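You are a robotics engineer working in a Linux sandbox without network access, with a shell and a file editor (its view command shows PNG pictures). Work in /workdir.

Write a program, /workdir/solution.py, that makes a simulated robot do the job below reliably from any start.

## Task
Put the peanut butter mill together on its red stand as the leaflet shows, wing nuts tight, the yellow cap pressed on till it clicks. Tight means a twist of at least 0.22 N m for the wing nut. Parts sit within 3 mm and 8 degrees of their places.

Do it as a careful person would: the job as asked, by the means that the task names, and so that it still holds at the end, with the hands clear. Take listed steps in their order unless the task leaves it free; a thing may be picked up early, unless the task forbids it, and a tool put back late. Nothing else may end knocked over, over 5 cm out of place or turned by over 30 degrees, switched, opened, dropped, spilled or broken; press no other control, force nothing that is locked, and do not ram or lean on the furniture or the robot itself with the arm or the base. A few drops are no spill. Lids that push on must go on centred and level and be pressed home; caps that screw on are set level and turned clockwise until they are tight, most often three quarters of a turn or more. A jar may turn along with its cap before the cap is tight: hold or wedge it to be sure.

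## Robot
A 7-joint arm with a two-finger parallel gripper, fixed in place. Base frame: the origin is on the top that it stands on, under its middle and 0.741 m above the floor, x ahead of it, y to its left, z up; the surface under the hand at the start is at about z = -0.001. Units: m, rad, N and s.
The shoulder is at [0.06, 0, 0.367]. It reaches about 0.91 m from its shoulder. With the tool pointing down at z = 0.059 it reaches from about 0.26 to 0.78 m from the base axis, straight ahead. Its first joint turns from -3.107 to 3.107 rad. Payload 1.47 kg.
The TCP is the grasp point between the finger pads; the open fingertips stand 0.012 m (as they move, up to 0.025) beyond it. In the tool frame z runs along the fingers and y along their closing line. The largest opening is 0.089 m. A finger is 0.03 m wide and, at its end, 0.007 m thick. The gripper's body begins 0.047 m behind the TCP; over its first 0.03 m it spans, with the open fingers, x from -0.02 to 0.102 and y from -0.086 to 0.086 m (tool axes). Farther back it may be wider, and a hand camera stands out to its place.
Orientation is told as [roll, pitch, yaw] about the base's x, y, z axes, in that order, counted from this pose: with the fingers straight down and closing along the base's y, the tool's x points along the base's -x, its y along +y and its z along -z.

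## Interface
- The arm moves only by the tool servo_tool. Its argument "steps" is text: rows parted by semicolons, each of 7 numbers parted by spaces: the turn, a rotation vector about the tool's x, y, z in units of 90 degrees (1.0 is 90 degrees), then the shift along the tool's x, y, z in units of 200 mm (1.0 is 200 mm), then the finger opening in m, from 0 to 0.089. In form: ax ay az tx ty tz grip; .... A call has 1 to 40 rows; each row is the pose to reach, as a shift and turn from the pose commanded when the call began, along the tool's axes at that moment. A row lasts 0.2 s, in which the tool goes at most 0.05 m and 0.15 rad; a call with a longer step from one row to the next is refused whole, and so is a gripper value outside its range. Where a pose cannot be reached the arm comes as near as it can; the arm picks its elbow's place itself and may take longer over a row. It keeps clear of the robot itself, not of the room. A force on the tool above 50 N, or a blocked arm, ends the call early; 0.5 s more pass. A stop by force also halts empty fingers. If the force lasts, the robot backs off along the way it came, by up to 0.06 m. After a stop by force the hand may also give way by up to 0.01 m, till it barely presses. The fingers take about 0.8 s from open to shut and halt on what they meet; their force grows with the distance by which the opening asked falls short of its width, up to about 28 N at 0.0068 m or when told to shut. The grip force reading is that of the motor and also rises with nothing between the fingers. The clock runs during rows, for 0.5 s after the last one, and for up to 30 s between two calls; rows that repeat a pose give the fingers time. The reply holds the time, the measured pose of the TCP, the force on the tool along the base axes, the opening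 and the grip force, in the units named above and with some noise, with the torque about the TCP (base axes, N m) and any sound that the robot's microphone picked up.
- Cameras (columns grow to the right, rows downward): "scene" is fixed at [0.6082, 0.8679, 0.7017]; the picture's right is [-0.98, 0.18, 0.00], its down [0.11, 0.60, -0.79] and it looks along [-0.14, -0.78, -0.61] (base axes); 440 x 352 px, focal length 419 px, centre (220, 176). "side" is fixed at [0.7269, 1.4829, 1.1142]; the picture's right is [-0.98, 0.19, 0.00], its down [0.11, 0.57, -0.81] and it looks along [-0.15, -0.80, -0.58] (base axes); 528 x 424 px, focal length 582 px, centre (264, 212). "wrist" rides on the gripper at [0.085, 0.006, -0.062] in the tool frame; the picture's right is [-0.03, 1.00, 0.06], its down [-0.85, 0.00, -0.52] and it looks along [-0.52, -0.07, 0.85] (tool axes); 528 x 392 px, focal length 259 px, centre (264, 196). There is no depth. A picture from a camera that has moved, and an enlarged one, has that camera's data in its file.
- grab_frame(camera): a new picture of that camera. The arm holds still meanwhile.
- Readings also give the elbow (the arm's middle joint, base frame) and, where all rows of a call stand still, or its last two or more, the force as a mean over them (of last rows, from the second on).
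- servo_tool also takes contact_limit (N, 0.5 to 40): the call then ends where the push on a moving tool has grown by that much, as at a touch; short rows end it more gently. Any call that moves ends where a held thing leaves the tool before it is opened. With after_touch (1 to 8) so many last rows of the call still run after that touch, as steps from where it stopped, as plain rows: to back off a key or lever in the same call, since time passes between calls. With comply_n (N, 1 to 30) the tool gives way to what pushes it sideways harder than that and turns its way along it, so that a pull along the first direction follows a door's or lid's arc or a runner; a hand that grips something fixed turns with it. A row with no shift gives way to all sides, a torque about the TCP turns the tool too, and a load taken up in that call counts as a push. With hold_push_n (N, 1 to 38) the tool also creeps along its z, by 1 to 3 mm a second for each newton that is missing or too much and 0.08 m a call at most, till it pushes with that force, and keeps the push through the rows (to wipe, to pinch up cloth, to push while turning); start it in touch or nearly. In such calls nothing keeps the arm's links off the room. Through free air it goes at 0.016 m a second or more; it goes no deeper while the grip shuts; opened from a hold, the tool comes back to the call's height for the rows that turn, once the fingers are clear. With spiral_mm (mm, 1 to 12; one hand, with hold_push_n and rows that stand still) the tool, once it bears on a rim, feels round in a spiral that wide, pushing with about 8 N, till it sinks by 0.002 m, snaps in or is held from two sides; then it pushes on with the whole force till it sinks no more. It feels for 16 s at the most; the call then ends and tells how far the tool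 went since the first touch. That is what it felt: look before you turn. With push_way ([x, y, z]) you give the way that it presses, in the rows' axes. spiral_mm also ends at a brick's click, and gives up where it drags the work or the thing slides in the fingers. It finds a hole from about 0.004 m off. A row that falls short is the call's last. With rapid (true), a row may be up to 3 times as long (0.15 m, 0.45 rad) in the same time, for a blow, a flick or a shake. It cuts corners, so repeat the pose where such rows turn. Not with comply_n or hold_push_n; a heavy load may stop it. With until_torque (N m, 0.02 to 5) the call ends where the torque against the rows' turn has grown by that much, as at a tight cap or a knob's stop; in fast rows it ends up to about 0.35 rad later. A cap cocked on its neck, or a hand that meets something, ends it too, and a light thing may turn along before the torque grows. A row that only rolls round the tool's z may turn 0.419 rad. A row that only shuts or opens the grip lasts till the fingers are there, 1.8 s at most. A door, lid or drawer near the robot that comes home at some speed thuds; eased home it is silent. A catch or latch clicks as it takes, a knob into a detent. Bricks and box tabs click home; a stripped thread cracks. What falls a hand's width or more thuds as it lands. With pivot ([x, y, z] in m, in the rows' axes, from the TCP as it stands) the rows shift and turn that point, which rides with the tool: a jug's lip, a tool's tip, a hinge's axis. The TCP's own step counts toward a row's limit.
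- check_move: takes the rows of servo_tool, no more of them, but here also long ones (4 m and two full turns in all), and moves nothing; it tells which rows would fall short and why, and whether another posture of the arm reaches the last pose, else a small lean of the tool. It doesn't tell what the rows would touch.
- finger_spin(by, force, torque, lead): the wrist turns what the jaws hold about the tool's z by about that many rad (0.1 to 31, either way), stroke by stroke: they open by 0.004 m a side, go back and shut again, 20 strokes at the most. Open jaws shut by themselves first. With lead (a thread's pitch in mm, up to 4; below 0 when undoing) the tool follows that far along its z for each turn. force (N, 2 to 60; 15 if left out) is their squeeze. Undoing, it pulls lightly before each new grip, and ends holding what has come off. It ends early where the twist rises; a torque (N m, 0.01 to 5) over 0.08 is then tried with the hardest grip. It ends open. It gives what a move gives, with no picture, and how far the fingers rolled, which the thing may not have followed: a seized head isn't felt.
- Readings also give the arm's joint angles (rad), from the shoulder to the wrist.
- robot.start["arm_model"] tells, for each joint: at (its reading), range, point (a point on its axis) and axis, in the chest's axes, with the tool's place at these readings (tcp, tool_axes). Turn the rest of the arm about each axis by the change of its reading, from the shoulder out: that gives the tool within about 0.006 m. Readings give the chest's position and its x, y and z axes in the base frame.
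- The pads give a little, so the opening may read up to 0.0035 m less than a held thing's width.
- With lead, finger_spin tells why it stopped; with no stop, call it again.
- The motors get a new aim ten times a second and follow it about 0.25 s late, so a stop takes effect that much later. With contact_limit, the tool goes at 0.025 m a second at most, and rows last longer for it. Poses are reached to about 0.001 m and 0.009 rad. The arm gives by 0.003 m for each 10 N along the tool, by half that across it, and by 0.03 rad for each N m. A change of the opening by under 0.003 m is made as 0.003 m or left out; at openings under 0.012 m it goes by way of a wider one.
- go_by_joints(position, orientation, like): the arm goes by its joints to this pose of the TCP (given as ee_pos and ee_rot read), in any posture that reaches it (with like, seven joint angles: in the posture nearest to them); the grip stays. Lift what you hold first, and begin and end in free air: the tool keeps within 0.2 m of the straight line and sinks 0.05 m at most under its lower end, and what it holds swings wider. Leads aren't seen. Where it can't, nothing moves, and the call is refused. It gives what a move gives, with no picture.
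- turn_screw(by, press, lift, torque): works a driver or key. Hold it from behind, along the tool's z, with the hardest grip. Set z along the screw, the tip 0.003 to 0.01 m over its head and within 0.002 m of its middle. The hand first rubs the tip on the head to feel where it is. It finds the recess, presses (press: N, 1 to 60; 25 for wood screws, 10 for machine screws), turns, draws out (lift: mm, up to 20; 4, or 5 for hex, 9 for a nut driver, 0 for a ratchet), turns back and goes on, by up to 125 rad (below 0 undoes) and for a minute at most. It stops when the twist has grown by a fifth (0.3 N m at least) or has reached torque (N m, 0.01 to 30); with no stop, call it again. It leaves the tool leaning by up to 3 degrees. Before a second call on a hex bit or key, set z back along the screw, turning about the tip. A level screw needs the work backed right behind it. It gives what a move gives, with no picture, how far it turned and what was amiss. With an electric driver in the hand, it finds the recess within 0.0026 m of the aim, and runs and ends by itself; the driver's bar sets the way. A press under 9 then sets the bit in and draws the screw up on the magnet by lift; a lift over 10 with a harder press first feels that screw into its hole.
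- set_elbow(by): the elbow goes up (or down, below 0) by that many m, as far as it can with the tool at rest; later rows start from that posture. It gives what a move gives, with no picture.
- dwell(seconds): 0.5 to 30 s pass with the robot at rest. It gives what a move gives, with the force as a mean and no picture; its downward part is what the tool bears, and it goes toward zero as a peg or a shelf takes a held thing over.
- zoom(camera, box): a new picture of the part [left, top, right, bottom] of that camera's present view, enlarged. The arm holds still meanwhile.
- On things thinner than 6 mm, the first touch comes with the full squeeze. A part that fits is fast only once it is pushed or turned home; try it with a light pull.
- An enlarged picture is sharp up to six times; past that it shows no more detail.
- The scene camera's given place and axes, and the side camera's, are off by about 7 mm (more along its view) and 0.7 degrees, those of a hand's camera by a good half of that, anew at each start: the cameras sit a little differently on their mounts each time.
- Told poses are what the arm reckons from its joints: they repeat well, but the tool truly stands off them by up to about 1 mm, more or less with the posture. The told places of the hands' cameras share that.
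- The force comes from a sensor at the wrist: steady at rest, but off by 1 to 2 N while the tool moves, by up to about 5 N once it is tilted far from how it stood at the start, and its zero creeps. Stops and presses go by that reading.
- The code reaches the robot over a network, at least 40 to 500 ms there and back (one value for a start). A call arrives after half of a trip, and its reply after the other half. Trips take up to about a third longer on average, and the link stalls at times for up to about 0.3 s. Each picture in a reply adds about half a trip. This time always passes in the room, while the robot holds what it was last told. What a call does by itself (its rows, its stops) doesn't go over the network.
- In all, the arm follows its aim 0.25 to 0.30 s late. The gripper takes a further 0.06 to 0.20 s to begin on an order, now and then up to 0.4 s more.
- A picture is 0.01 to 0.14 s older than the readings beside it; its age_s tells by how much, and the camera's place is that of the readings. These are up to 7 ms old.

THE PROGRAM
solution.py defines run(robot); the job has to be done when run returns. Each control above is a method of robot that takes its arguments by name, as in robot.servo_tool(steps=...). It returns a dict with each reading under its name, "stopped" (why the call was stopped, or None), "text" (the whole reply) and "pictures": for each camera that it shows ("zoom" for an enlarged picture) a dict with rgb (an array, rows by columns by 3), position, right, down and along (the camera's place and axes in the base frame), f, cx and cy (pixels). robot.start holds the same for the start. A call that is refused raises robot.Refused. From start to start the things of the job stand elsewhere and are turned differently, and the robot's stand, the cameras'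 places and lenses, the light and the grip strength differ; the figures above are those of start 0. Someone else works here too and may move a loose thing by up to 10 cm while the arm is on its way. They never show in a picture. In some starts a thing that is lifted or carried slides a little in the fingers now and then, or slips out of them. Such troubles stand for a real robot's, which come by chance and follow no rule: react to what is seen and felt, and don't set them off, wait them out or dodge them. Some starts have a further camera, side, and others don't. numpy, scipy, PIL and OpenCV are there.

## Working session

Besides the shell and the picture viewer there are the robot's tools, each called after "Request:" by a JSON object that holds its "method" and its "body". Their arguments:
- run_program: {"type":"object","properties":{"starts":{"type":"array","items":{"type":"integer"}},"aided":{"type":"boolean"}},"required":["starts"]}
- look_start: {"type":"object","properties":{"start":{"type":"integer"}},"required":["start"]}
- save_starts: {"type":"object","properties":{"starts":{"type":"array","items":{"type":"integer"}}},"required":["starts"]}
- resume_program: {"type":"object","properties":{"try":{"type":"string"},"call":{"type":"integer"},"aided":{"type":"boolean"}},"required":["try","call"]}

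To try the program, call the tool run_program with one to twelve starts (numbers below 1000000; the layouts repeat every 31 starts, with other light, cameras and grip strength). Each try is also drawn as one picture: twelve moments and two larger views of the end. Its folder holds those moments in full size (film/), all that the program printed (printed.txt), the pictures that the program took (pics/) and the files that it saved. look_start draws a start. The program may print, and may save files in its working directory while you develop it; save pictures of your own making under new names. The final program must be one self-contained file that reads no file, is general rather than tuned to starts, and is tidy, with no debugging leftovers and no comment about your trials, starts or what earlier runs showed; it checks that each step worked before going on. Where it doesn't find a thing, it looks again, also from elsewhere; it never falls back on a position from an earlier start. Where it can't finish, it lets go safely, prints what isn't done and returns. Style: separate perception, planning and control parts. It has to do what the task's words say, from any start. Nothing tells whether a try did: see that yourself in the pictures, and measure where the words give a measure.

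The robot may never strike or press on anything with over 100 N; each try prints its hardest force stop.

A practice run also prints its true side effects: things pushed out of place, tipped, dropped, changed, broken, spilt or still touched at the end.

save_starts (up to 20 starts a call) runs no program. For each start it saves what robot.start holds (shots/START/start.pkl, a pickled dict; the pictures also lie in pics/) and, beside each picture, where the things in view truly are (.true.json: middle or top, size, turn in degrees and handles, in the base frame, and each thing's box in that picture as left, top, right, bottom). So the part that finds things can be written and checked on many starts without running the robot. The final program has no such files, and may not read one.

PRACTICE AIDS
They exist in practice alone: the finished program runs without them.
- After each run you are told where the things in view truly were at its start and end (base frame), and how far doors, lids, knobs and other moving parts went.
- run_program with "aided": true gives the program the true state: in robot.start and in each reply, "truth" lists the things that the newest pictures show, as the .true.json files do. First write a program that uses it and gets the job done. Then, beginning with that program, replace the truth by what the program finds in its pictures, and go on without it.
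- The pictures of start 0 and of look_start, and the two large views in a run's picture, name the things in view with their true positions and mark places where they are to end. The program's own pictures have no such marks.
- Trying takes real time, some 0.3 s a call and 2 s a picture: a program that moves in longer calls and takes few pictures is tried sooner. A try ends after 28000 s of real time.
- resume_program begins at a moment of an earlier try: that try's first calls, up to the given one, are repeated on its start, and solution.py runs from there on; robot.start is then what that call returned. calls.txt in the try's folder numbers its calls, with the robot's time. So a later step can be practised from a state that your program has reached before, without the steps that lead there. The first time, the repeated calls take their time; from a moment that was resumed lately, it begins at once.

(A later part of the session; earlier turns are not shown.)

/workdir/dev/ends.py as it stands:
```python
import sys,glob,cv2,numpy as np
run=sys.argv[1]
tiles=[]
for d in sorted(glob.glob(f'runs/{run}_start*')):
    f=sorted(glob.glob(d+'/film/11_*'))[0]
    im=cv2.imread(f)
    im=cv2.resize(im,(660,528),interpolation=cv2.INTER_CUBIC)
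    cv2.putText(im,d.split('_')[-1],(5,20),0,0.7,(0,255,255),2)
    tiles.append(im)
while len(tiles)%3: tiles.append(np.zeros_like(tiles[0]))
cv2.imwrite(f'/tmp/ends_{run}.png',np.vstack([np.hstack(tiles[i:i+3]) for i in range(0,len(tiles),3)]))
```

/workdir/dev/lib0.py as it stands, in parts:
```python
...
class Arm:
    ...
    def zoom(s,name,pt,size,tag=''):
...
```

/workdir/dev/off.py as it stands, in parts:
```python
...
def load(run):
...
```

Request:
{"method": "run_program", "body": {"starts": [310,311,312,313,314,315]}}

```text
start 310: the program ran to its end; ended at 1438 s after 691 calls; force stops 0; side effects: none; picture: runs/042_start310/film.png
truly, at the start (base frame, m): brass bush middle [0.414, 0.214, 0.015], turned -131.0 degrees; white thrust ring middle [0.542, -0.11, 0.003], turned -157.0 degrees; mill spindle middle [0.582, 0.249, 0.083], turned -179.0 degrees; toothed grinding plate middle [0.684, 0.03, 0.01], turned -133.0 degrees; feed worm middle [0.719, -0.057, 0.032], turned 64.0 degrees; red upper plate middle [0.346, -0.1, 0.012], turned -142.0 degrees; black spacer middle [0.376, 0.066, 0.008], turned -21.0 degrees; blue spring middle [0.209, 0.132, 0.007], turned -70.0 degrees; black spacer middle [0.293, 0.222, 0.008], turned 24.0 degrees; blue spring middle [0.248, -0.05, 0.007], turned -171.0 degrees; steel hopper middle [0.842, 0.166, 0.028], turned -73.0 degrees; mill crank middle [0.448, -0.192, 0.029], turned -68.0 degrees; wing nut middle [0.526, 0.332, 0.008], turned -48.0 degrees; wing nut middle [0.152, -0.044, 0.008], turned -130.0 degrees; yellow end cap middle [0.501, 0.406, 0.007], turned -36.0 degrees; spindle block middle [0.582, 0.249, 0.019], turned -122.0 degrees
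truly, at the end (base frame, m): brass bush middle [0.49, 0.037, 0.058], turned -152.0 degrees; white thrust ring middle [0.49, 0.037, 0.077], turned 152.0 degrees; mill spindle middle [0.49, 0.037, 0.124], turned 158.0 degrees; toothed grinding plate middle [0.491, 0.037, 0.096], turned -141.0 degrees; feed worm middle [0.49, 0.037, 0.138], turned 33.0 degrees; red upper plate middle [0.49, 0.038, 0.108], turned 40.0 degrees; black spacer middle [0.545, 0.082, 0.087], turned -133.0 degrees; black spacer middle [0.435, -0.008, 0.087], turned -147.0 degrees; steel hopper middle [0.49, 0.038, 0.139], turned -109.0 degrees; mill crank middle [0.449, 0.005, 0.198], turned -142.0 degrees; wing nut middle [0.544, 0.082, 0.131], turned -15.0 degrees; wing nut middle [0.435, -0.008, 0.131], turned 74.0 degrees; yellow end cap middle [0.49, 0.037, 0.201], turned 156.0 degrees; spindle block middle [0.582, 0.249, 0.019], turned -122.0 degrees
Setback: the feed worm slipped out of the fingers.
Setback: the feed worm slipped out of the fingers.
Setback: the arm did not get through.
Setback: the yellow cap is not between the fingers.
Setback: the yellow cap is not where it was.
Setback: the yellow cap slipped out of the fingers.
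The mill is put together.

start 311: the program ran to its end; ended at 1105 s after 528 calls; force stops 0; side effects: none; picture: runs/042_start311/film.png
truly, at the start (base frame, m): brass bush middle [0.391, 0.318, 0.009], turned -28.0 degrees; white thrust ring middle [0.443, 0.001, -0.002], turned -167.0 degrees; mill spindle middle [0.554, 0.267, 0.076], turned 148.0 degrees; toothed grinding plate middle [0.719, 0.381, 0.005], turned -5.0 degrees; feed worm middle [0.389, -0.076, 0.026], turned 20.0 degrees; red upper plate middle [0.225, -0.032, 0.007], turned -128.0 degrees; black spacer middle [0.259, -0.144, 0.003], turned -102.0 degrees; black spacer middle [0.468, 0.472, 0.003], turned 52.0 degrees; steel hopper middle [0.755, 0.239, 0.023], turned 41.0 degrees; mill crank middle [0.297, -0.23, 0.023], turned 128.0 degrees; wing nut middle [0.508, 0.416, 0.003], turned 115.0 degrees; wing nut middle [0.311, 0.208, 0.003], turned -132.0 degrees; yellow end cap middle [0.461, 0.246, 0.002], turned 130.0 degrees; leaflet middle [0.617, -0.134, 0.12], turned -145.0 degrees; spindle block middle [0.554, 0.267, 0.014], turned -121.0 degrees
truly, at the end (base frame, m): brass bush middle [0.376, 0.127, 0.051], turned -50.0 degrees; white thrust ring middle [0.376, 0.127, 0.07], turned -141.0 degrees; mill spindle middle [0.376, 0.127, 0.116], turned 158.0 degrees; toothed grinding plate middle [0.376, 0.128, 0.088], turned 98.0 degrees; feed worm middle [0.376, 0.127, 0.13], turned 37.0 degrees; red upper plate middle [0.376, 0.127, 0.101], turned -142.0 degrees; black spacer middle [0.429, 0.17, 0.08], turned 164.0 degrees; black spacer middle [0.321, 0.085, 0.08], turned 61.0 degrees; steel hopper middle [0.376, 0.127, 0.13], turned 48.0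 degrees; mill crank middle [0.336, 0.096, 0.187], turned -142.0 degrees; wing nut middle [0.429, 0.169, 0.123], turned -160.0 degrees; wing nut middle [0.321, 0.085, 0.123], turned 64.0 degrees; yellow end cap middle [0.375, 0.127, 0.19], turned 124.0 degrees; spindle block middle [0.554, 0.267, 0.014], turned -121.0 degrees
Setback: the toothed plate is not between the fingers.
Setback: the toothed plate is not where it was.
The mill is put together.

start 312: the program ran to its end; ended at 1001 s after 536 calls; force stops 0; side effects: none; picture: runs/042_start312/film.png
truly, at the start (base frame, m): brass bush middle [0.301, -0.166, 0.005], turned 13.0 degrees; white thrust ring middle [0.469, -0.397, -0.006], turned 30.0 degrees; mill spindle middle [0.552, -0.307, 0.072], turned -150.0 degrees; toothed grinding plate middle [0.741, -0.331, 0.0], turned -153.0 degrees; feed worm middle [0.643, -0.405, 0.022], turned -147.0 degrees; red upper plate middle [-0.043, -0.376, 0.003], turned 72.0 degrees; black spacer middle [0.587, -0.43, -0.001], turned 147.0 degrees; blue spring middle [0.403, -0.384, -0.002], turned 47.0 degrees; black spacer middle [0.487, -0.217, -0.001], turned -140.0 degrees; blue spring middle [0.177, -0.301, -0.002], turned -88.0 degrees; steel hopper middle [0.63, -0.104, 0.019], turned 175.0 degrees; mill crank middle [0.259, -0.46, 0.019], turned 177.0 degrees; wing nut middle [0.178, -0.386, -0.001], turned -158.0 degrees; wing nut middle [0.365, -0.08, -0.001], turned -65.0 degrees; yellow end cap middle [0.206, -0.124, -0.002], turned 156.0 degrees; spindle block middle [0.552, -0.307, 0.01], turned -147.0 degrees
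truly, at the end (base frame, m): brass bush middle [0.314, -0.319, 0.048], turned 0.0 degrees; white thrust ring middle [0.315, -0.319, 0.067], turned 86.0 degrees; mill spindle middle [0.314, -0.318, 0.113], turned -125.0 degrees; toothed grinding plate middle [0.315, -0.318, 0.085], turned 175.0 degrees; feed worm middle [0.315, -0.318, 0.127], turned 174.0 degrees; red upper plate middle [0.315, -0.318, 0.098], turned -4.0 degrees; black spacer middle [0.384, -0.323, 0.077], turned 174.0 degrees; blue spring middle [0.245, -0.312, 0.102], turned 15.0 degrees; black spacer middle [0.245, -0.313, 0.077], turned 80.0 degrees; steel hopper middle [0.315, -0.318, 0.128], turned 140.0 degrees; mill crank middle [0.263, -0.313, 0.185], turned 175.0 degrees; wing nut middle [0.245, -0.313, 0.12], turned 131.0 degrees; wing nut middle [0.384, -0.323, 0.12], turned -137.0 degrees; yellow end cap middle [0.314, -0.318, 0.189], turned 3.0 degrees; spindle block middle [0.552, -0.307, 0.01], turned -147.0 degrees
Setback: the wing nut is not seen in its seat.
The mill is put together.

start 313: the program ran to its end; ended at 1196 s after 669 calls; force stops 0; side effects: none; picture: runs/042_start313/film.png
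truly, at the start (base frame, m): brass bush middle [0.718, 0.297, 0.013], turned -12.0 degrees; white thrust ring middle [0.58, 0.267, 0.002], turned 76.0 degrees; mill spindle middle [0.619, 0.129, 0.081], turned -174.0 degrees; toothed grinding plate middle [0.426, 0.202, 0.008], turned 102.0 degrees; feed worm middle [0.455, -0.036, 0.03], turned 158.0 degrees; red upper plate middle [0.31, -0.044, 0.011], turned -61.0 degrees; black spacer middle [0.373, 0.148, 0.007], turned 153.0 degrees; blue spring middle [0.777, 0.199, 0.006], turned 166.0 degrees; black spacer middle [0.136, -0.153, 0.007], turned 31.0 degrees; blue spring middle [0.265, -0.23, 0.006], turned 109.0 degrees; steel hopper middle [0.769, 0.074, 0.027], turned 62.0 degrees; mill crank middle [0.552, -0.09, 0.027], turned -129.0 degrees; wing nut middle [0.656, 0.024, 0.006], turned -160.0 degrees; wing nut middle [0.202, 0.162, 0.006], turned -173.0 degrees; yellow end cap middle [0.222, -0.131, 0.006], turned 150.0 degrees; spindle block middle [0.619, 0.129, 0.018], turned -150.0 degrees
truly, at the end (base frame, m): brass bush middle [0.42, 0.048, 0.056], turned 77.0 degrees; white thrust ring middle [0.421, 0.048, 0.075], turned 89.0 degrees; mill spindle middle [0.42, 0.049, 0.122], turned 160.0 degrees; toothed grinding plate middle [0.42, 0.049, 0.094], turned 160.0 degrees; feed worm middle [0.42, 0.049, 0.137], turned 40.0 degrees; red upper plate middle [0.419, 0.049, 0.107], turned 43.0 degrees; black spacer middle [0.367, 0.001, 0.086], turned -45.0 degrees; blue spring middle [0.472, 0.095, 0.111], turned 127.0 degrees; black spacer middle [0.472, 0.096, 0.086], turned 64.0 degrees; blue spring middle [0.367, 0.0, 0.111], turned 170.0 degrees; steel hopper middle [0.419, 0.048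, 0.138], turned 149.0 degrees; mill crank middle [0.38, 0.015, 0.196], turned -140.0 degrees; wing nut middle [0.368, 0.0, 0.13], turned 160.0 degrees; wing nut middle [0.472, 0.096, 0.13], turned -99.0 degrees; yellow end cap middle [0.42, 0.049, 0.199], turned -48.0 degrees; spindle block middle [0.619, 0.128, 0.018], turned -150.0 degrees
Setback: the brass bush slipped out of the fingers.
Setback: the feed worm slipped out of the fingers.
Setback: the wing nut is not seen in its seat.
Setback: the crank is not seen in its seat.
The mill is put together.

start 314: the program ran to its end; ended at 1119 s after 574 calls; force stops 0; side effects: none; picture: runs/042_start314/film.png
truly, at the start (base frame, m): brass bush middle [0.457, 0.329, 0.013], turned -54.0 degrees; white thrust ring middle [0.682, 0.329, 0.002], turned -160.0 degrees; mill spindle middle [0.605, 0.438, 0.079], turned 120.0 degrees; toothed grinding plate middle [0.749, 0.201, 0.008], turned 65.0 degrees; feed worm middle [0.809, 0.355, 0.029], turned -88.0 degrees; red upper plate middle [0.279, 0.071, 0.01], turned 55.0 degrees; black spacer middle [0.421, 0.064, 0.006], turned -150.0 degrees; blue spring middle [0.547, 0.577, 0.005], turned -63.0 degrees; black spacer middle [0.397, 0.377, 0.006], turned 161.0 degrees; blue spring middle [0.363, 0.249, 0.005], turned 133.0 degrees; steel hopper middle [0.572, 0.03, 0.026], turned 109.0 degrees; mill crank middle [0.178, -0.053, 0.027], turned 55.0 degrees; wing nut middle [0.419, 0.108, 0.006], turned 110.0 degrees; wing nut middle [0.344, 0.168, 0.006], turned -58.0 degrees; yellow end cap middle [0.315, -0.012, 0.005], turned 114.0 degrees; leaflet middle [0.723, -0.082, 0.131], turned -142.0 degrees
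truly, at the end (base frame, m): brass bush middle [0.5, 0.185, 0.055], turned -74.0 degrees; white thrust ring middle [0.5, 0.185, 0.074], turned 163.0 degrees; mill spindle middle [0.5, 0.185, 0.12], turned 99.0 degrees; toothed grinding plate middle [0.5, 0.185, 0.092], turned -21.0 degrees; feed worm middle [0.5, 0.185, 0.134], turned -140.0 degrees; red upper plate middle [0.5, 0.185, 0.105], turned -141.0 degrees; black spacer middle [0.554, 0.229, 0.084], turned -88.0 degrees; black spacer middle [0.446, 0.141, 0.084], turned -13.0 degrees; blue spring middle [0.446, 0.14, 0.109], turned -58.0 degrees; steel hopper middle [0.501, 0.186, 0.135], turned 134.0 degrees; mill crank middle [0.46, 0.152, 0.192], turned -141.0 degrees; wing nut middle [0.446, 0.141, 0.127], turned -97.0 degrees; wing nut middle [0.553, 0.228, 0.127], turned -7.0 degrees; yellow end cap middle [0.499, 0.184, 0.195], turned 138.0 degrees
Setback: the wing nut is not seen in its seat.
The mill is put together.

start 315: the program ran to its end; ended at 985 s after 532 calls; force stops 0; side effects: none; picture: runs/042_start315/film.png
truly, at the start (base frame, m): brass bush middle [0.533, -0.084, 0.012], turned -3.0 degrees; white thrust ring middle [0.588, 0.061, 0.001], turned -162.0 degrees; mill spindle middle [0.612, 0.195, 0.077], turned 60.0 degrees; toothed grinding plate middle [0.819, 0.201, 0.007], turned 147.0 degrees; feed worm middle [0.36, -0.094, 0.028], turned -177.0 degrees; red upper plate middle [0.232, -0.056, 0.009], turned 57.0 degrees; black spacer middle [0.398, -0.246, 0.006], turned -142.0 degrees; blue spring middle [0.354, -0.035, 0.005], turned 105.0 degrees; black spacer middle [0.304, 0.179, 0.006], turned 120.0 degrees; blue spring middle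 [0.331, 0.1, 0.005], turned 160.0 degrees; steel hopper middle [0.68, 0.344, 0.025], turned 103.0 degrees; mill crank middle [0.483, 0.03, 0.025], turned 42.0 degrees; wing nut middle [0.485, 0.234, 0.005], turned 108.0 degrees; wing nut middle [0.251, 0.217, 0.005], turned -148.0 degrees; yellow end cap middle [0.453, 0.193, 0.005], turned -62.0 degrees; leaflet middle [0.684, -0.19, 0.13], turned -133.0 degrees
truly, at the end (base frame, m): brass bush middle [0.413, 0.067, 0.053], turned 29.0 degrees; white thrust ring middle [0.413, 0.067, 0.072], turned -85.0 degrees; mill spindle middle [0.413, 0.067, 0.117], turned 47.0 degrees; toothed grinding plate middle [0.413, 0.067, 0.09], turned -133.0 degrees; feed worm middle [0.413, 0.067, 0.131], turned -133.0 degrees; red upper plate middle [0.413, 0.067, 0.102], turned 47.0 degrees; black spacer middle [0.46, 0.117, 0.082], turned 145.0 degrees; black spacer middle [0.367, 0.018, 0.082], turned 168.0 degrees; steel hopper middle [0.414, 0.067, 0.132], turned 74.0 degrees; mill crank middle [0.378, 0.03, 0.188], turned -133.0 degrees; wing nut middle [0.366, 0.017, 0.124], turned -24.0 degrees; wing nut middle [0.459, 0.117, 0.124], turned 158.0 degrees; yellow end cap middle [0.412, 0.066, 0.191], turned 66.0 degrees; spindle block middle [0.612, 0.195, 0.017], turned -127.0 degrees
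Setback: the yellow cap is not between the fingers.
Setback: the yellow cap is not where it was.
The mill is put together.
```

```bash
cd /workdir && md5sum solution.py runs/042_start310/solution.py && python dev/ends.py 042 && tail -qn1 runs/042_*/printed.txt
```

```text
8896e288a679a537909db9dd73be1a25  solution.py
8896e288a679a537909db9dd73be1a25  runs/042_start310/solution.py
The mill is put together.
The mill is put together.
The mill is put together.
The mill is put together.
The mill is put together.
The mill is put together.
```

View /tmp/ends_042.png

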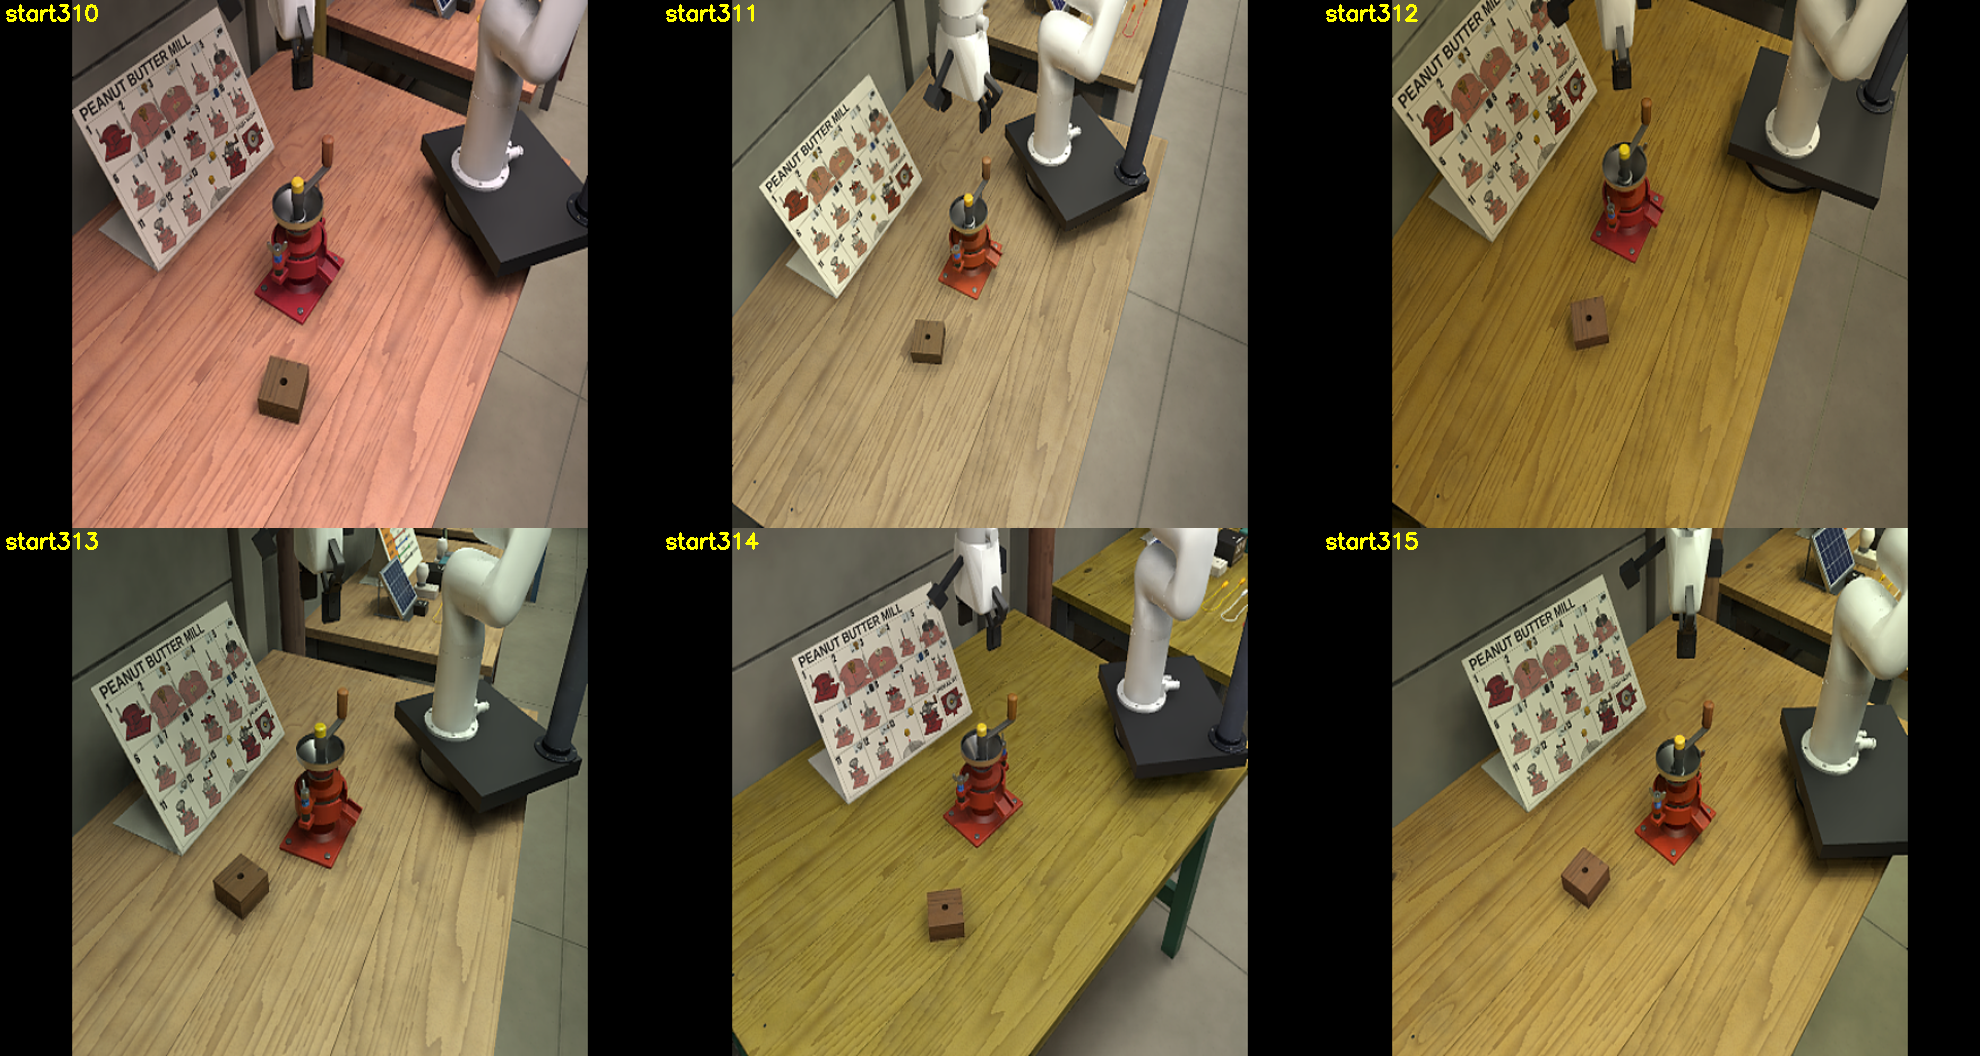

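```bash
cd /workdir && cat > dev/zb.py <<'EOF'
import sys,glob,json,os,cv2,numpy as np
T=[]
for d in sys.argv[1:]:
    F=sorted(glob.glob(d+'/pics/*zoom.json')+glob.glob(d+'/pics/*wrist.json'),key=lambda f:int(os.path.basename(f).split('_')[0]))
    N=[int(os.path.basename(f).split('_')[0]) for f in F]; J=[json.load(open(f)) for f in F]
    for i in range(1,len(F)-1):
        if N[i]>250 and 'zoom' in F[i] and 'wrist' in F[i+1] and N[i]-N[i-1]>3 and N[i+1]-N[i]<7:
            print(d,N[i],J[i]['position'],J[i]['f'],J[i].get('age_s'))
            im=cv2.resize(cv2.imread(F[i][:-4]+'png'),(330,245),interpolation=cv2.INTER_AREA); cv2.putText(im,d[-3:]+' '+str(N[i]),(3,14),0,.5,(0,255,255),1); T.append(im)
while len(T)%4: T.append(T[0]*0)
cv2.imwrite('/tmp/zb.png',np.vstack([np.hstack(T[i:i+4]) for i in range(0,len(T),4)]))
EOF
python dev/zb.py runs/042_start31{2,3,4} runs/038_start20{2,3}; sed -n 1,113p src/60_control.py
```

```text
runs/042_start312 415 [0.268, -0.4118, 0.1417] 574.4 0.023
runs/042_start313 505 [0.3659, -0.1, 0.1552] 568.7 0.037
runs/042_start313 638 [0.4576, 0.0817, 0.367] 506.1 0.032
runs/042_start314 298 [0.5366, 0.3282, 0.1489] 476.2 0.093
runs/038_start202 291 [0.4815, 0.2282, 0.3176] 1009.4 0.106
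runs/038_start203 517 [0.4956, 0.1814, 0.3628] 530.4 0.037
# =============================================================================
# Control
# =============================================================================

class Setback(Exception):
    """A step did not work out; it may be tried again."""


class Arm:
    """Moves the arm and keeps track of its readings and of the pose last commanded."""

    def __init__(self, robot):
        self.robot = robot
        self.model = ArmModel(robot.start)
        self.opening = min(robot.start["grip_width"], FULL_OPENING)
        self.has_clicked = False
        self.read(robot.start)
        self.aim = self.tool

    def read(self, reply):
        self.tool = Pose(np.array(reply["ee_pos"]),
                         Rotation.from_euler("xyz", reply["ee_rot"]).as_matrix() @ TOOL_DOWN)
        self.joints = np.array(reply["joint angles"])
        self.force = np.array(reply.get("mean force", reply["ft_force"]))
        self.torque = np.array(reply["moment"])
        self.width = reply["grip_width"]
        self.has_clicked |= bool(re.search("heard: .*(click|snap)", reply["text"]))
        self.stopped = reply["stopped"] or ("out of reach" if "out of reach" in reply["text"] else None)

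    @property
    def is_holding(self):
        return self.width > self.opening + 1 * MM and "left the tool" not in (self.stopped or "")

    def servo(self, poses, **options):
        """One servo call through these poses; tells whether it ran to its end."""
        begin, end, rows = self.aim, poses[-1], []
        for pose in poses:
            step = begin.inverse() @ pose
            numbers = (*turn_vector(step.R) / (np.pi / 2), *step.p / 0.2, min(self.opening, 0.0888))
            rows.append(" ".join(f"{n:.6f}" for n in numbers))
        try:
            self.read(self.robot.servo_tool(steps="; ".join(rows), **options))
        except self.robot.Refused as refusal:
            raise Setback(f"a move was refused ({refusal})")
        way = end.p - begin.p
        if not self.stopped:
            self.aim = end if norm(self.tool.p - end.p) < 8 * MM or norm(self.force) > 4 else self.tool
        elif "on the row's line" in self.stopped and begin.apart(end)[1] < 0.02:
            self.aim = begin.blend(end, (self.tool.p - begin.p) @ way / max(way @ way, 1e-12))
        else:
            self.aim = self.tool
        return not self.stopped

    def follow(self, poses, **options):
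        return all(self.servo(poses[k:k + 40], **options) for k in range(0, len(poses), 40))

    def line(self, *corners, step=0.03):
        """Poses in short steps from the present aim through the corners."""
        poses = []
        for a, b in zip((self.aim, *corners), corners):
            count = int(max(np.divide(a.apart(b), (step, 0.12)))) + 1
            poses += [a.blend(b, (k + 1) / count) for k in range(count)]
        return poses

    def move(self, pose, step=0.03, rest=0, **options):
        return self.follow(self.line(pose, step=step) + [pose] * rest, **options)

    def feel(self, pose, limit, step):
        """Moves slowly towards the pose; tells whether it got there without a touch."""
        return self.move(pose, step, contact_limit=limit)

    def spiral(self, push):
        """Bears down and feels round in a spiral, then follows the way in if there is one."""
        self.servo([self.aim] * 2, hold_push_n=push, spiral_mm=4, push_way=(-Z @ self.aim.R).tolist())
        self.aim = self.tool

    def bear(self, place, push):
        """Bears down with that force, and steers towards a place against the arm's sideways give."""
        aim = self.aim.shifted((place - self.tool.p) * [1, 1, 0])
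        self.follow(self.line(aim, step=1 * MM) + [aim] * 7, hold_push_n=push)

    def grip(self, opening):
        opening = float(np.clip(opening, 0, FULL_OPENING))
        if abs(opening - self.opening) > 1 * MM:
            self.opening = opening
            self.follow([self.aim] * 2)

    def swing_to(self, pose, joints, halvings=3):
        """Goes to a pose by the joints, in the given posture; in shorter legs if it is refused."""
        angles = Rotation.from_matrix(pose.R @ TOOL_DOWN).as_euler("xyz")
        try:
            self.read(self.robot.go_by_joints(position=pose.p.tolist(), orientation=angles.tolist(),
                                              like=joints.tolist()))
        except self.robot.Refused:
            halfway = (self.joints + joints) / 2
            if not halvings or np.abs(joints - halfway).max() < 0.1:
                return self.move(pose)
            return (self.swing_to(self.model.forward(halfway)[0], halfway, halvings - 1)
                    and self.swing_to(pose, joints, halvings - 1))
        arrived = not self.stopped and self.tool.apart(pose)[0] < 5 * MM
        self.aim = pose if arrived else self.tool
        return arrived

    def travel(self, pose, room, load=None):
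        """Goes to a pose through free air; tells whether it got there."""
        goal = self.model.solve(pose)
        route = goal is not None and plan_route(self.model, room, self.joints, goal, self.width, load)
        if not route:
            return False
        poses = [self.model.forward(joints)[0] for joints in route[:-1]] + [pose]
        return all(self.swing_to(*leg) for leg in zip(poses, route))
```

View /tmp/zb.png

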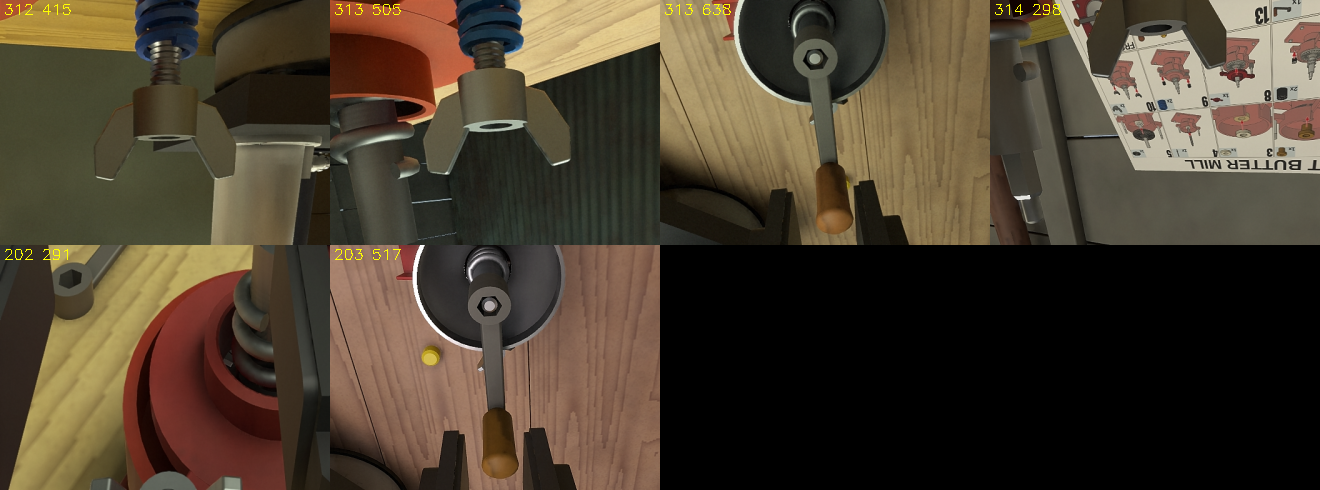

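Request:
{"method": "run_program", "body": {"starts": [316,317,318,319,320,321]}}

```text
start 316: the program ran to its end; ended at 877 s after 444 calls; force stops 0; side effects: none; picture: runs/043_start316/film.png
truly, at the start (base frame, m): brass bush middle [0.504, -0.074, 0.008], turned -170.0 degrees; white thrust ring middle [0.413, 0.101, -0.003], turned 59.0 degrees; mill spindle middle [0.639, 0.166, 0.077], turned 77.0 degrees; toothed grinding plate middle [0.689, 0.341, 0.003], turned 122.0 degrees; feed worm middle [0.595, -0.054, 0.025], turned -38.0 degrees; red upper plate middle [0.276, -0.138, 0.005], turned -159.0 degrees; black spacer middle [0.249, -0.003, 0.002], turned 159.0 degrees; blue spring middle [0.247, 0.12, 0.001], turned 108.0 degrees; black spacer middle [0.48, 0.165, 0.002], turned -100.0 degrees; blue spring middle [0.353, 0.204, 0.001], turned -45.0 degrees; steel hopper middle [0.821, 0.216, 0.022], turned 81.0 degrees; mill crank middle [0.434, -0.196, 0.023], turned -63.0 degrees; wing nut middle [0.337, 0.119, 0.001], turned 165.0 degrees; wing nut middle [0.529, 0.198, 0.001], turned -51.0 degrees; yellow end cap middle [0.302, -0.037, 0.001], turned -89.0 degrees
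truly, at the end (base frame, m): brass bush middle [0.445, 0.006, 0.052], turned -144.0 degrees; white thrust ring middle [0.445, 0.006, 0.071], turned -20.0 degrees; mill spindle middle [0.445, 0.005, 0.119], turned 101.0 degrees; toothed grinding plate middle [0.445, 0.006, 0.091], turned 101.0 degrees; feed worm middle [0.445, 0.005, 0.134], turned -20.0 degrees; red upper plate middle [0.445, 0.006, 0.103], turned 40.0 degrees; black spacer middle [0.5, 0.053, 0.082], turned 124.0 degrees; black spacer middle [0.39, -0.041, 0.082], turned 121.0 degrees; blue spring middle [0.39, -0.041, 0.108], turned -64.0 degrees; steel hopper middle [0.445, 0.005, 0.135], turned 21.0 degrees; mill crank middle [0.405, -0.03, 0.194], turned -139.0 degrees; wing nut middle [0.499, 0.053, 0.127], turned 112.0 degrees; wing nut middle [0.39, -0.041, 0.127], turned -65.0 degrees; yellow end cap middle [0.302, -0.037, 0.001], turned -89.0 degrees
Setback: the arm did not get through.
Setback: the arm did not get through.
Setback: the arm did not get through.
Setback: the arm did not get through.
Setback: the arm did not get through.
Setback: the arm did not get through.
Setback: the arm did not get through.
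Setback: the arm did not get through.
Setback: the arm did not get through.
Setback: the arm did not get through.
Setback: the arm did not get through.
Setback: the arm did not get through.
Setback: the arm did not get through.
Setback: the arm did not get through.
Setback: the arm did not get through.
Not done: yellow cap

start 317: the program ran to its end; ended at 949 s after 521 calls; force stops 0; side effects: none; picture: runs/043_start317/film.png
truly, at the start (base frame, m): brass bush middle [0.335, 0.023, 0.01], turned -143.0 degrees; white thrust ring middle [0.689, -0.046, -0.001], turned 52.0 degrees; mill spindle middle [0.654, -0.174, 0.078], turned 20.0 degrees; toothed grinding plate middle [0.329, -0.36, 0.006], turned 161.0 degrees; feed worm middle [0.579, -0.04, 0.027], turned 142.0 degrees; red upper plate middle [0.168, -0.226, 0.008], turned -176.0 degrees; black spacer middle [0.422, -0.083, 0.004], turned 69.0 degrees; blue spring middle [0.634, -0.258, 0.003], turned 175.0 degrees; black spacer middle [0.514, -0.149, 0.004], turned -70.0 degrees; blue spring middle [0.289, -0.118, 0.003], turned 131.0 degrees; steel hopper middle [0.766, -0.276, 0.024], turned -57.0 degrees; mill crank middle [0.517, -0.306, 0.024], turned 36.0 degrees; wing nut middle [0.096, -0.316, 0.004], turned 63.0 degrees; wing nut middle [0.168, -0.414, 0.004], turned 40.0 degrees; yellow end cap middle [-0.014, -0.229, 0.003], turned 30.0 degrees; leaflet middle [0.454, -0.574, 0.134], turned -176.0 degrees
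truly, at the end (base frame, m): brass bush middle [0.374, -0.225, 0.053], turned 179.0 degrees; white thrust ring middle [0.374, -0.225, 0.072], turned -10.0 degrees; mill spindle middle [0.374, -0.224, 0.119], turned -1.0 degrees; toothed grinding plate middle [0.374, -0.225, 0.091], turned 59.0 degrees; feed worm middle [0.374, -0.224, 0.133], turned 119.0 degrees; red upper plate middle [0.374, -0.225, 0.103], turned -2.0 degrees; black spacer middle [0.304, -0.222, 0.082], turned -83.0 degrees; blue spring middle [0.444, -0.228, 0.107], turned 169.0 degrees; black spacer middle [0.444, -0.227, 0.082], turned -73.0 degrees; steel hopper middle [0.375, -0.225, 0.134], turned -104.0 degrees; mill crank middle [0.321, -0.224, 0.191], turned 179.0 degrees; wing nut middle [0.444, -0.227, 0.126], turned -130.0 degrees; wing nut middle [0.304, -0.222, 0.126], turned 123.0 degrees; yellow end cap middle [0.373, -0.224, 0.194], turned 85.0 degrees
Setback: the brass bush is not between the fingers.
Setback: the brass bush is not where it was.
Setback: the wing nut slipped out of the fingers.
The mill is put together.

start 318: the program ran to its end; ended at 952 s after 514 calls; force stops 0; side effects: none; picture: runs/043_start318/film.png
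truly, at the start (base frame, m): brass bush middle [0.311, 0.293, 0.012], turned 87.0 degrees; white thrust ring middle [0.167, 0.079, 0.0], turned -94.0 degrees; mill spindle middle [0.513, 0.346, 0.08], turned 79.0 degrees; toothed grinding plate middle [0.514, 0.181, 0.007], turned -150.0 degrees; feed worm middle [0.285, 0.201, 0.029], turned -153.0 degrees; red upper plate middle [0.221, -0.081, 0.009], turned -109.0 degrees; black spacer middle [0.448, -0.083, 0.005], turned -88.0 degrees; blue spring middle [0.434, -0.049, 0.004], turned 139.0 degrees; black spacer middle [0.403, 0.419, 0.005], turned 126.0 degrees; blue spring middle [0.443, -0.012, 0.004], turned 139.0 degrees; steel hopper middle [0.779, 0.213, 0.025], turned 57.0 degrees; mill crank middle [0.556, 0.054, 0.026], turned 19.0 degrees; wing nut middle [0.619, 0.395, 0.005], turned 32.0 degrees; wing nut middle [0.496, -0.003, 0.005], turned -15.0 degrees; yellow end cap middle [0.355, -0.095, 0.004], turned 151.0 degrees; leaflet middle [0.679, -0.158, 0.139], turned -129.0 degrees
truly, at the end (base frame, m): brass bush middle [0.418, 0.085, 0.055], turned 61.0 degrees; white thrust ring middle [0.418, 0.085, 0.074], turned 135.0 degrees; mill spindle middle [0.418, 0.086, 0.121], turned 49.0 degrees; toothed grinding plate middle [0.418, 0.085, 0.093], turned -131.0 degrees; feed worm middle [0.418, 0.086, 0.135], turned 171.0 degrees; red upper plate middle [0.419, 0.086, 0.105], turned 49.0 degrees; black spacer middle [0.372, 0.031, 0.084], turned 7.0 degrees; blue spring middle [0.373, 0.032, 0.109], turned -172.0 degrees; black spacer middle [0.464, 0.138, 0.084], turned 115.0 degrees; blue spring middle [0.463, 0.138, 0.109], turned -156.0 degrees; steel hopper middle [0.418, 0.086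, 0.136], turned 91.0 degrees; mill crank middle [0.384, 0.046, 0.194], turned -131.0 degrees; wing nut middle [0.464, 0.138, 0.128], turned -133.0 degrees; wing nut middle [0.372, 0.031, 0.128], turned 73.0 degrees; yellow end cap middle [0.418, 0.085, 0.197], turned -175.0 degrees
Setback: the arm did not get through.
Setback: the wing nut is not seen in its seat.
The mill is put together.

start 319: the program ran to its end; ended at 1292 s after 588 calls; force stops 0; side effects: none; picture: runs/043_start319/film.png
truly, at the start (base frame, m): brass bush middle [0.785, 0.225, 0.007], turned -173.0 degrees; white thrust ring middle [0.38, 0.114, -0.004], turned 83.0 degrees; mill spindle middle [0.532, 0.109, 0.076], turned -65.0 degrees; toothed grinding plate middle [0.581, -0.05, 0.002], turned 41.0 degrees; feed worm middle [0.528, 0.324, 0.024], turned 76.0 degrees; red upper plate middle [0.267, -0.154, 0.004], turned -130.0 degrees; black spacer middle [0.426, 0.236, 0.001], turned 16.0 degrees; blue spring middle [0.341, 0.079, 0.0], turned -80.0 degrees; black spacer middle [0.367, -0.07, 0.001], turned -119.0 degrees; blue spring middle [0.188, -0.191, 0.0], turned -128.0 degrees; steel hopper middle [0.751, 0.076, 0.021], turned -18.0 degrees; mill crank middle [0.469, -0.213, 0.022], turned -124.0 degrees; wing nut middle [0.681, 0.273, 0.0], turned -142.0 degrees; wing nut middle [0.298, 0.087, 0.0], turned 57.0 degrees; yellow end cap middle [0.341, -0.198, 0.0], turned -56.0 degrees; leaflet middle [0.644, -0.269, 0.121], turned -137.0 degrees
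truly, at the end (base frame, m): brass bush middle [0.421, 0.016, 0.051], turned -130.0 degrees; white thrust ring middle [0.421, 0.015, 0.07], turned -7.0 degrees; mill spindle middle [0.422, 0.016, 0.118], turned -74.0 degrees; toothed grinding plate middle [0.422, 0.016, 0.09], turned 46.0 degrees; feed worm middle [0.421, 0.016, 0.133], turned 106.0 degrees; red upper plate middle [0.421, 0.016, 0.103], turned -135.0 degrees; black spacer middle [0.472, 0.067, 0.081], turned -134.0 degrees; blue spring middle [0.37, -0.035, 0.107], turned 146.0 degrees; steel hopper middle [0.422, 0.015, 0.134], turned 56.0 degrees; mill crank middle [0.385, -0.022, 0.193], turned -134.0 degrees; wing nut middle [0.371, -0.036, 0.126], turned -21.0 degrees; wing nut middle [0.472, 0.067, 0.126], turned 28.0 degrees; yellow end cap middle [0.421, 0.015, 0.196], turned -25.0 degrees; spindle block middle [0.532, 0.109, 0.012], turned 178.0 degrees
Setback: the feed worm is not between the fingers.
Setback: the feed worm is not where it was.
Setback: the wing nut is not seen in its seat.
The mill is put together.

start 320: the program ran to its end; ended at 1037 s after 524 calls; force stops 0; side effects: none; picture: runs/043_start320/film.png
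truly, at the start (base frame, m): brass bush middle [0.534, 0.366, 0.013], turned 95.0 degrees; white thrust ring middle [0.716, 0.273, 0.002], turned -47.0 degrees; mill spindle middle [0.599, 0.243, 0.079], turned 2.0 degrees; toothed grinding plate middle [0.711, 0.504, 0.008], turned -24.0 degrees; feed worm middle [0.232, 0.26, 0.029], turned 96.0 degrees; red upper plate middle [0.35, -0.074, 0.01], turned -117.0 degrees; black spacer middle [0.45, 0.307, 0.007], turned 111.0 degrees; blue spring middle [0.314, 0.218, 0.006], turned 126.0 degrees; black spacer middle [0.31, 0.155, 0.007], turned -149.0 degrees; blue spring middle [0.303, -0.191, 0.006], turned 43.0 degrees; steel hopper middle [0.665, 0.359, 0.026], turned 65.0 degrees; mill crank middle [0.462, -0.045, 0.027], turned 72.0 degrees; wing nut middle [0.365, 0.049, 0.006], turned 118.0 degrees; wing nut middle [0.505, 0.455, 0.006], turned -40.0 degrees; yellow end cap middle [0.202, -0.123, 0.006], turned -55.0 degrees
truly, at the end (base frame, m): brass bush middle [0.454, 0.127, 0.055], turned 73.0 degrees; white thrust ring middle [0.453, 0.127, 0.074], turned 18.0 degrees; mill spindle middle [0.453, 0.127, 0.12], turned -10.0 degrees; toothed grinding plate middle [0.454, 0.127, 0.092], turned -70.0 degrees; feed worm middle [0.453, 0.127, 0.134], turned 51.0 degrees; red upper plate middle [0.454, 0.128, 0.104], turned -130.0 degrees; black spacer middle [0.498, 0.18, 0.084], turned 102.0 degrees; black spacer middle [0.409, 0.074, 0.084], turned -160.0 degrees; steel hopper middle [0.454, 0.128, 0.134], turned 40.0 degrees; mill crank middle [0.42, 0.089, 0.191], turned -131.0 degrees; wing nut middle [0.409, 0.074, 0.127], turned -26.0 degrees; wing nut middle [0.498, 0.18, 0.127], turned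 -126.0 degrees; yellow end cap middle [0.453, 0.127, 0.194], turned 10.0 degrees; spindle block middle [0.6, 0.243, 0.018], turned -105.0 degrees; leaflet middle [0.737, -0.007, 0.135], turned -128.0 degrees
Setback: the wing nut is not seen in its seat.
The mill is put together.

start 321: the program ran to its end; ended at 1039 s after 495 calls; force stops 0; side effects: none; picture: runs/043_start321/film.png
truly, at the start (base frame, m): brass bush middle [0.709, 0.363, 0.012], turned -136.0 degrees; white thrust ring middle [0.527, 0.211, 0.001], turned -39.0 degrees; mill spindle middle [0.58, 0.258, 0.078], turned 61.0 degrees; toothed grinding plate middle [0.306, 0.176, 0.007], turned 8.0 degrees; feed worm middle [0.578, -0.011, 0.029], turned 137.0 degrees; red upper plate middle [0.353, -0.085, 0.01], turned 37.0 degrees; black spacer middle [0.568, -0.054, 0.006], turned 160.0 degrees; blue spring middle [0.155, -0.021, 0.005], turned 149.0 degrees; black spacer middle [0.445, -0.093, 0.006], turned 114.0 degrees; blue spring middle [0.458, 0.29, 0.005], turned -111.0 degrees; steel hopper middle [0.821, 0.349, 0.025], turned 166.0 degrees; mill crank middle [0.348, -0.19, 0.026], turned 21.0 degrees; wing nut middle [0.334, 0.11, 0.005], turned -65.0 degrees; wing nut middle [0.666, -0.03, 0.005], turned 88.0 degrees; yellow end cap middle [0.271, 0.044, 0.005], turned -161.0 degrees; spindle block middle [0.58, 0.258, 0.017], turned -128.0 degrees
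truly, at the end (base frame, m): brass bush middle [0.475, 0.068, 0.054], turned -86.0 degrees; white thrust ring middle [0.475, 0.067, 0.072], turned -126.0 degrees; mill spindle middle [0.475, 0.068, 0.118], turned 48.0 degrees; toothed grinding plate middle [0.475, 0.068, 0.091], turned -72.0 degrees; feed worm middle [0.475, 0.068, 0.132], turned 168.0 degrees; red upper plate middle [0.475, 0.068, 0.103], turned 47.0 degrees; black spacer middle [0.429, 0.017, 0.082], turned -139.0 degrees; blue spring middle [0.521, 0.118, 0.107], turned 174.0 degrees; black spacer middle [0.522, 0.118, 0.082], turned 11.0 degrees; blue spring middle [0.429, 0.017, 0.107], turned -139.0 degrees; steel hopper middle [0.475, 0.068, 0.133], turned 139.0 degrees; mill crank middle [0.441, 0.031, 0.189], turned -132.0 degrees; wing nut middle [0.521, 0.118, 0.125], turned -92.0 degrees; wing nut middle [0.429, 0.017, 0.125], turned -134.0 degrees; yellow end cap middle [0.475, 0.068, 0.192], turned 66.0 degrees; spindle block middle [0.58, 0.258, 0.017], turned -128.0 degrees
The mill is put together.
```

```bash
cd /workdir && tail -22 runs/043_start316/calls.txt | tr '\n' ';'; echo; ls runs/043_start316/pics | tail -6 | tr '\n' ' '; sed -n 140,223p src/50_plan.py
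```

```text
423 812.8 s zoom;424 814.8 s servo_tool;425 818.4 s go_by_joints;426 819.6 s go_by_joints;427 819.6 s zoom;428 820.8 s servo_tool;429 822.6 s servo_tool;430 824.0 s servo_tool;431 825.6 s servo_tool;432 826.9 s go_by_joints;433 829.6 s go_by_joints;434 831.2 s servo_tool;435 831.4 s zoom;436 832.0 s zoom;437 833.3 s servo_tool;438 840.2 s servo_tool;439 841.4 s servo_tool;440 843.1 s servo_tool;441 843.2 s zoom;442 846.3 s servo_tool;443 875.1 s servo_tool;444 876.7 s servo_tool;
483_zoom.json 483_zoom.png 484_zoom.json 484_zoom.png 489_zoom.json 489_zoom.png                 break
            near = self.tree.query_ball_point(centres[k], norm(halves[k]) + gap + spare[k] + 1e-6)
            out = np.abs(tool.local(self.points[near]) - middles[k]) - halves[k]
            gap = min(gap, (norm(np.maximum(out, 0)) + np.minimum(out.max(1), 0)).min() - spare[k])
        return gap

    def for_points(self, points, enough=0.03):
        return min(enough, self.tree.query(points, distance_upper_bound=enough)[0].min())

    def for_arm(self, joint_points, enough=0.03):
        thickness = 0.075
        return self.for_points(np.linspace(joint_points[3], joint_points[5], 8), enough + thickness) - thickness


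def even_legs(model, a, b, tipping, depth=4):
    """Postures from a on to b between which the tool does not dip, nor tip by more than that; or None."""
    first, last = model.forward(a)[0], model.forward(b)[0]

    def evened(share):
        tool = model.forward(a + share * (b - a))[0]
        up = unit(first.R[2] + share * (last.R[2] - first.R[2]))
        height = max(tool.p[2], first.p[2] + share * (last.p[2] - first.p[2]))
        pose = Pose(np.r_[tool.p[:2], height], between(tool.R @ up, Z) @ tool.R)
        return pose, max(np.divide(tool.apart(pose), (0.04, tipping)))

    if max(evened(share)[1] for share in (0.25, 0.5, 0.75)) < 1:
        return [b]
    halfway = model.settle(evened(0.5)[0], (a + b) / 2) if depth else None
    before = halfway is not None and even_legs(model, a, halfway, tipping, depth - 1)
    after = before and even_legs(model, halfway, b, tipping, depth - 1)
    return before + after if after else None


def plan_route(model, room, start, goal, opening, load=None):
    """Postures that lead from start to goal in straight joint moves through free air, or None.

    The load is a held body, placed in the tool frame; it is kept as steady as the way allows.
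    """
    def gap(joints):
        tool, points, _ = model.forward(joints)
        gaps = [room.for_hand(tool, opening), room.for_arm(points),
                tool.apply(fingertip(opening) * Z)[2] - room.table_z]
        if load is not None:
            skin = tool.apply(load.skin[::5])
            gaps += [room.for_points(skin), skin[:, 2].min() - room.table_z]
        return min(gaps)

    def detours(joints):
        tool = model.forward(joints)[0]
        inner = model.shoulder + 0.42 * towards(model.bearing(tool.p))
        places = [np.r_[(tool.p + inner)[:2] / 2, 0.33], np.r_[inner[:2], 0.47], tool.p + 0.1 * Z, tool.p + 0.22 * Z,
                  *(tool.p + 0.06 * Z + 0.06 * towards(circle(6)))]
        options = [model.settle(Pose(place, tool.R), joints) for place in places]
        options.append(model.solve(Pose(places[1], leaning(model.bearing(tool.p), 0.4))))
        return [option for option in options if option is not None and gap(option) > 0.01]

    def length(a, b):
        return np.abs(b - a) @ [0.6, 0.6, 0.4, 0.5, 0.25, 0.3, 0.15]

    @lru_cache(maxsize=None)
    def free_legs(a, b, tipping, margin):
        legs = even_legs(model, nodes[a], nodes[b], tipping) or ([nodes[b]] if tipping > 1 else [])
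        postures = [p + share * (q - p) for p, q in zip([nodes[a], *legs], legs)
                    for share in spaced(length(p, q), 0.035, 2)]
        for k in np.argsort(np.arange(len(postures)) % 4):
            need = min(margin, 0.7 * gaps[a] + 0.002 * k, 0.7 * gaps[b] + 0.002 * (len(postures) - 1 - k))
            if gap(postures[k]) < need:
                return []
        return legs

    nodes = np.array([start, goal, *detours(start), *detours(goal)])
    gaps = [gap(node) for node in nodes]
    for tipping, margin in ((0.12, 0.025), (0.12, 0.012), (0.3, 0.012), (3, 0.006)):
        costs = 0.2 + length(nodes[:, None], nodes)
        while (onward := dijkstra(costs, indices=1, return_predecessors=True)[1])[0] >= 0:
            node, route = 0, []
            while node != 1 and (legs := free_legs(node, onward[node], tipping if load else 3, margin)):
                node, route = onward[node], route + legs
            if node == 1:
                return route
            costs[node, onward[node]] = costs[onward[node], node] = np.inf
    return None
```

```bash
cd /workdir && python - <<'EOF'
import cv2
im=cv2.imread('runs/043_start316/film.png'); cv2.imwrite('/tmp/f316.png',im[400:])
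EOF
```

```text
(no output)
```

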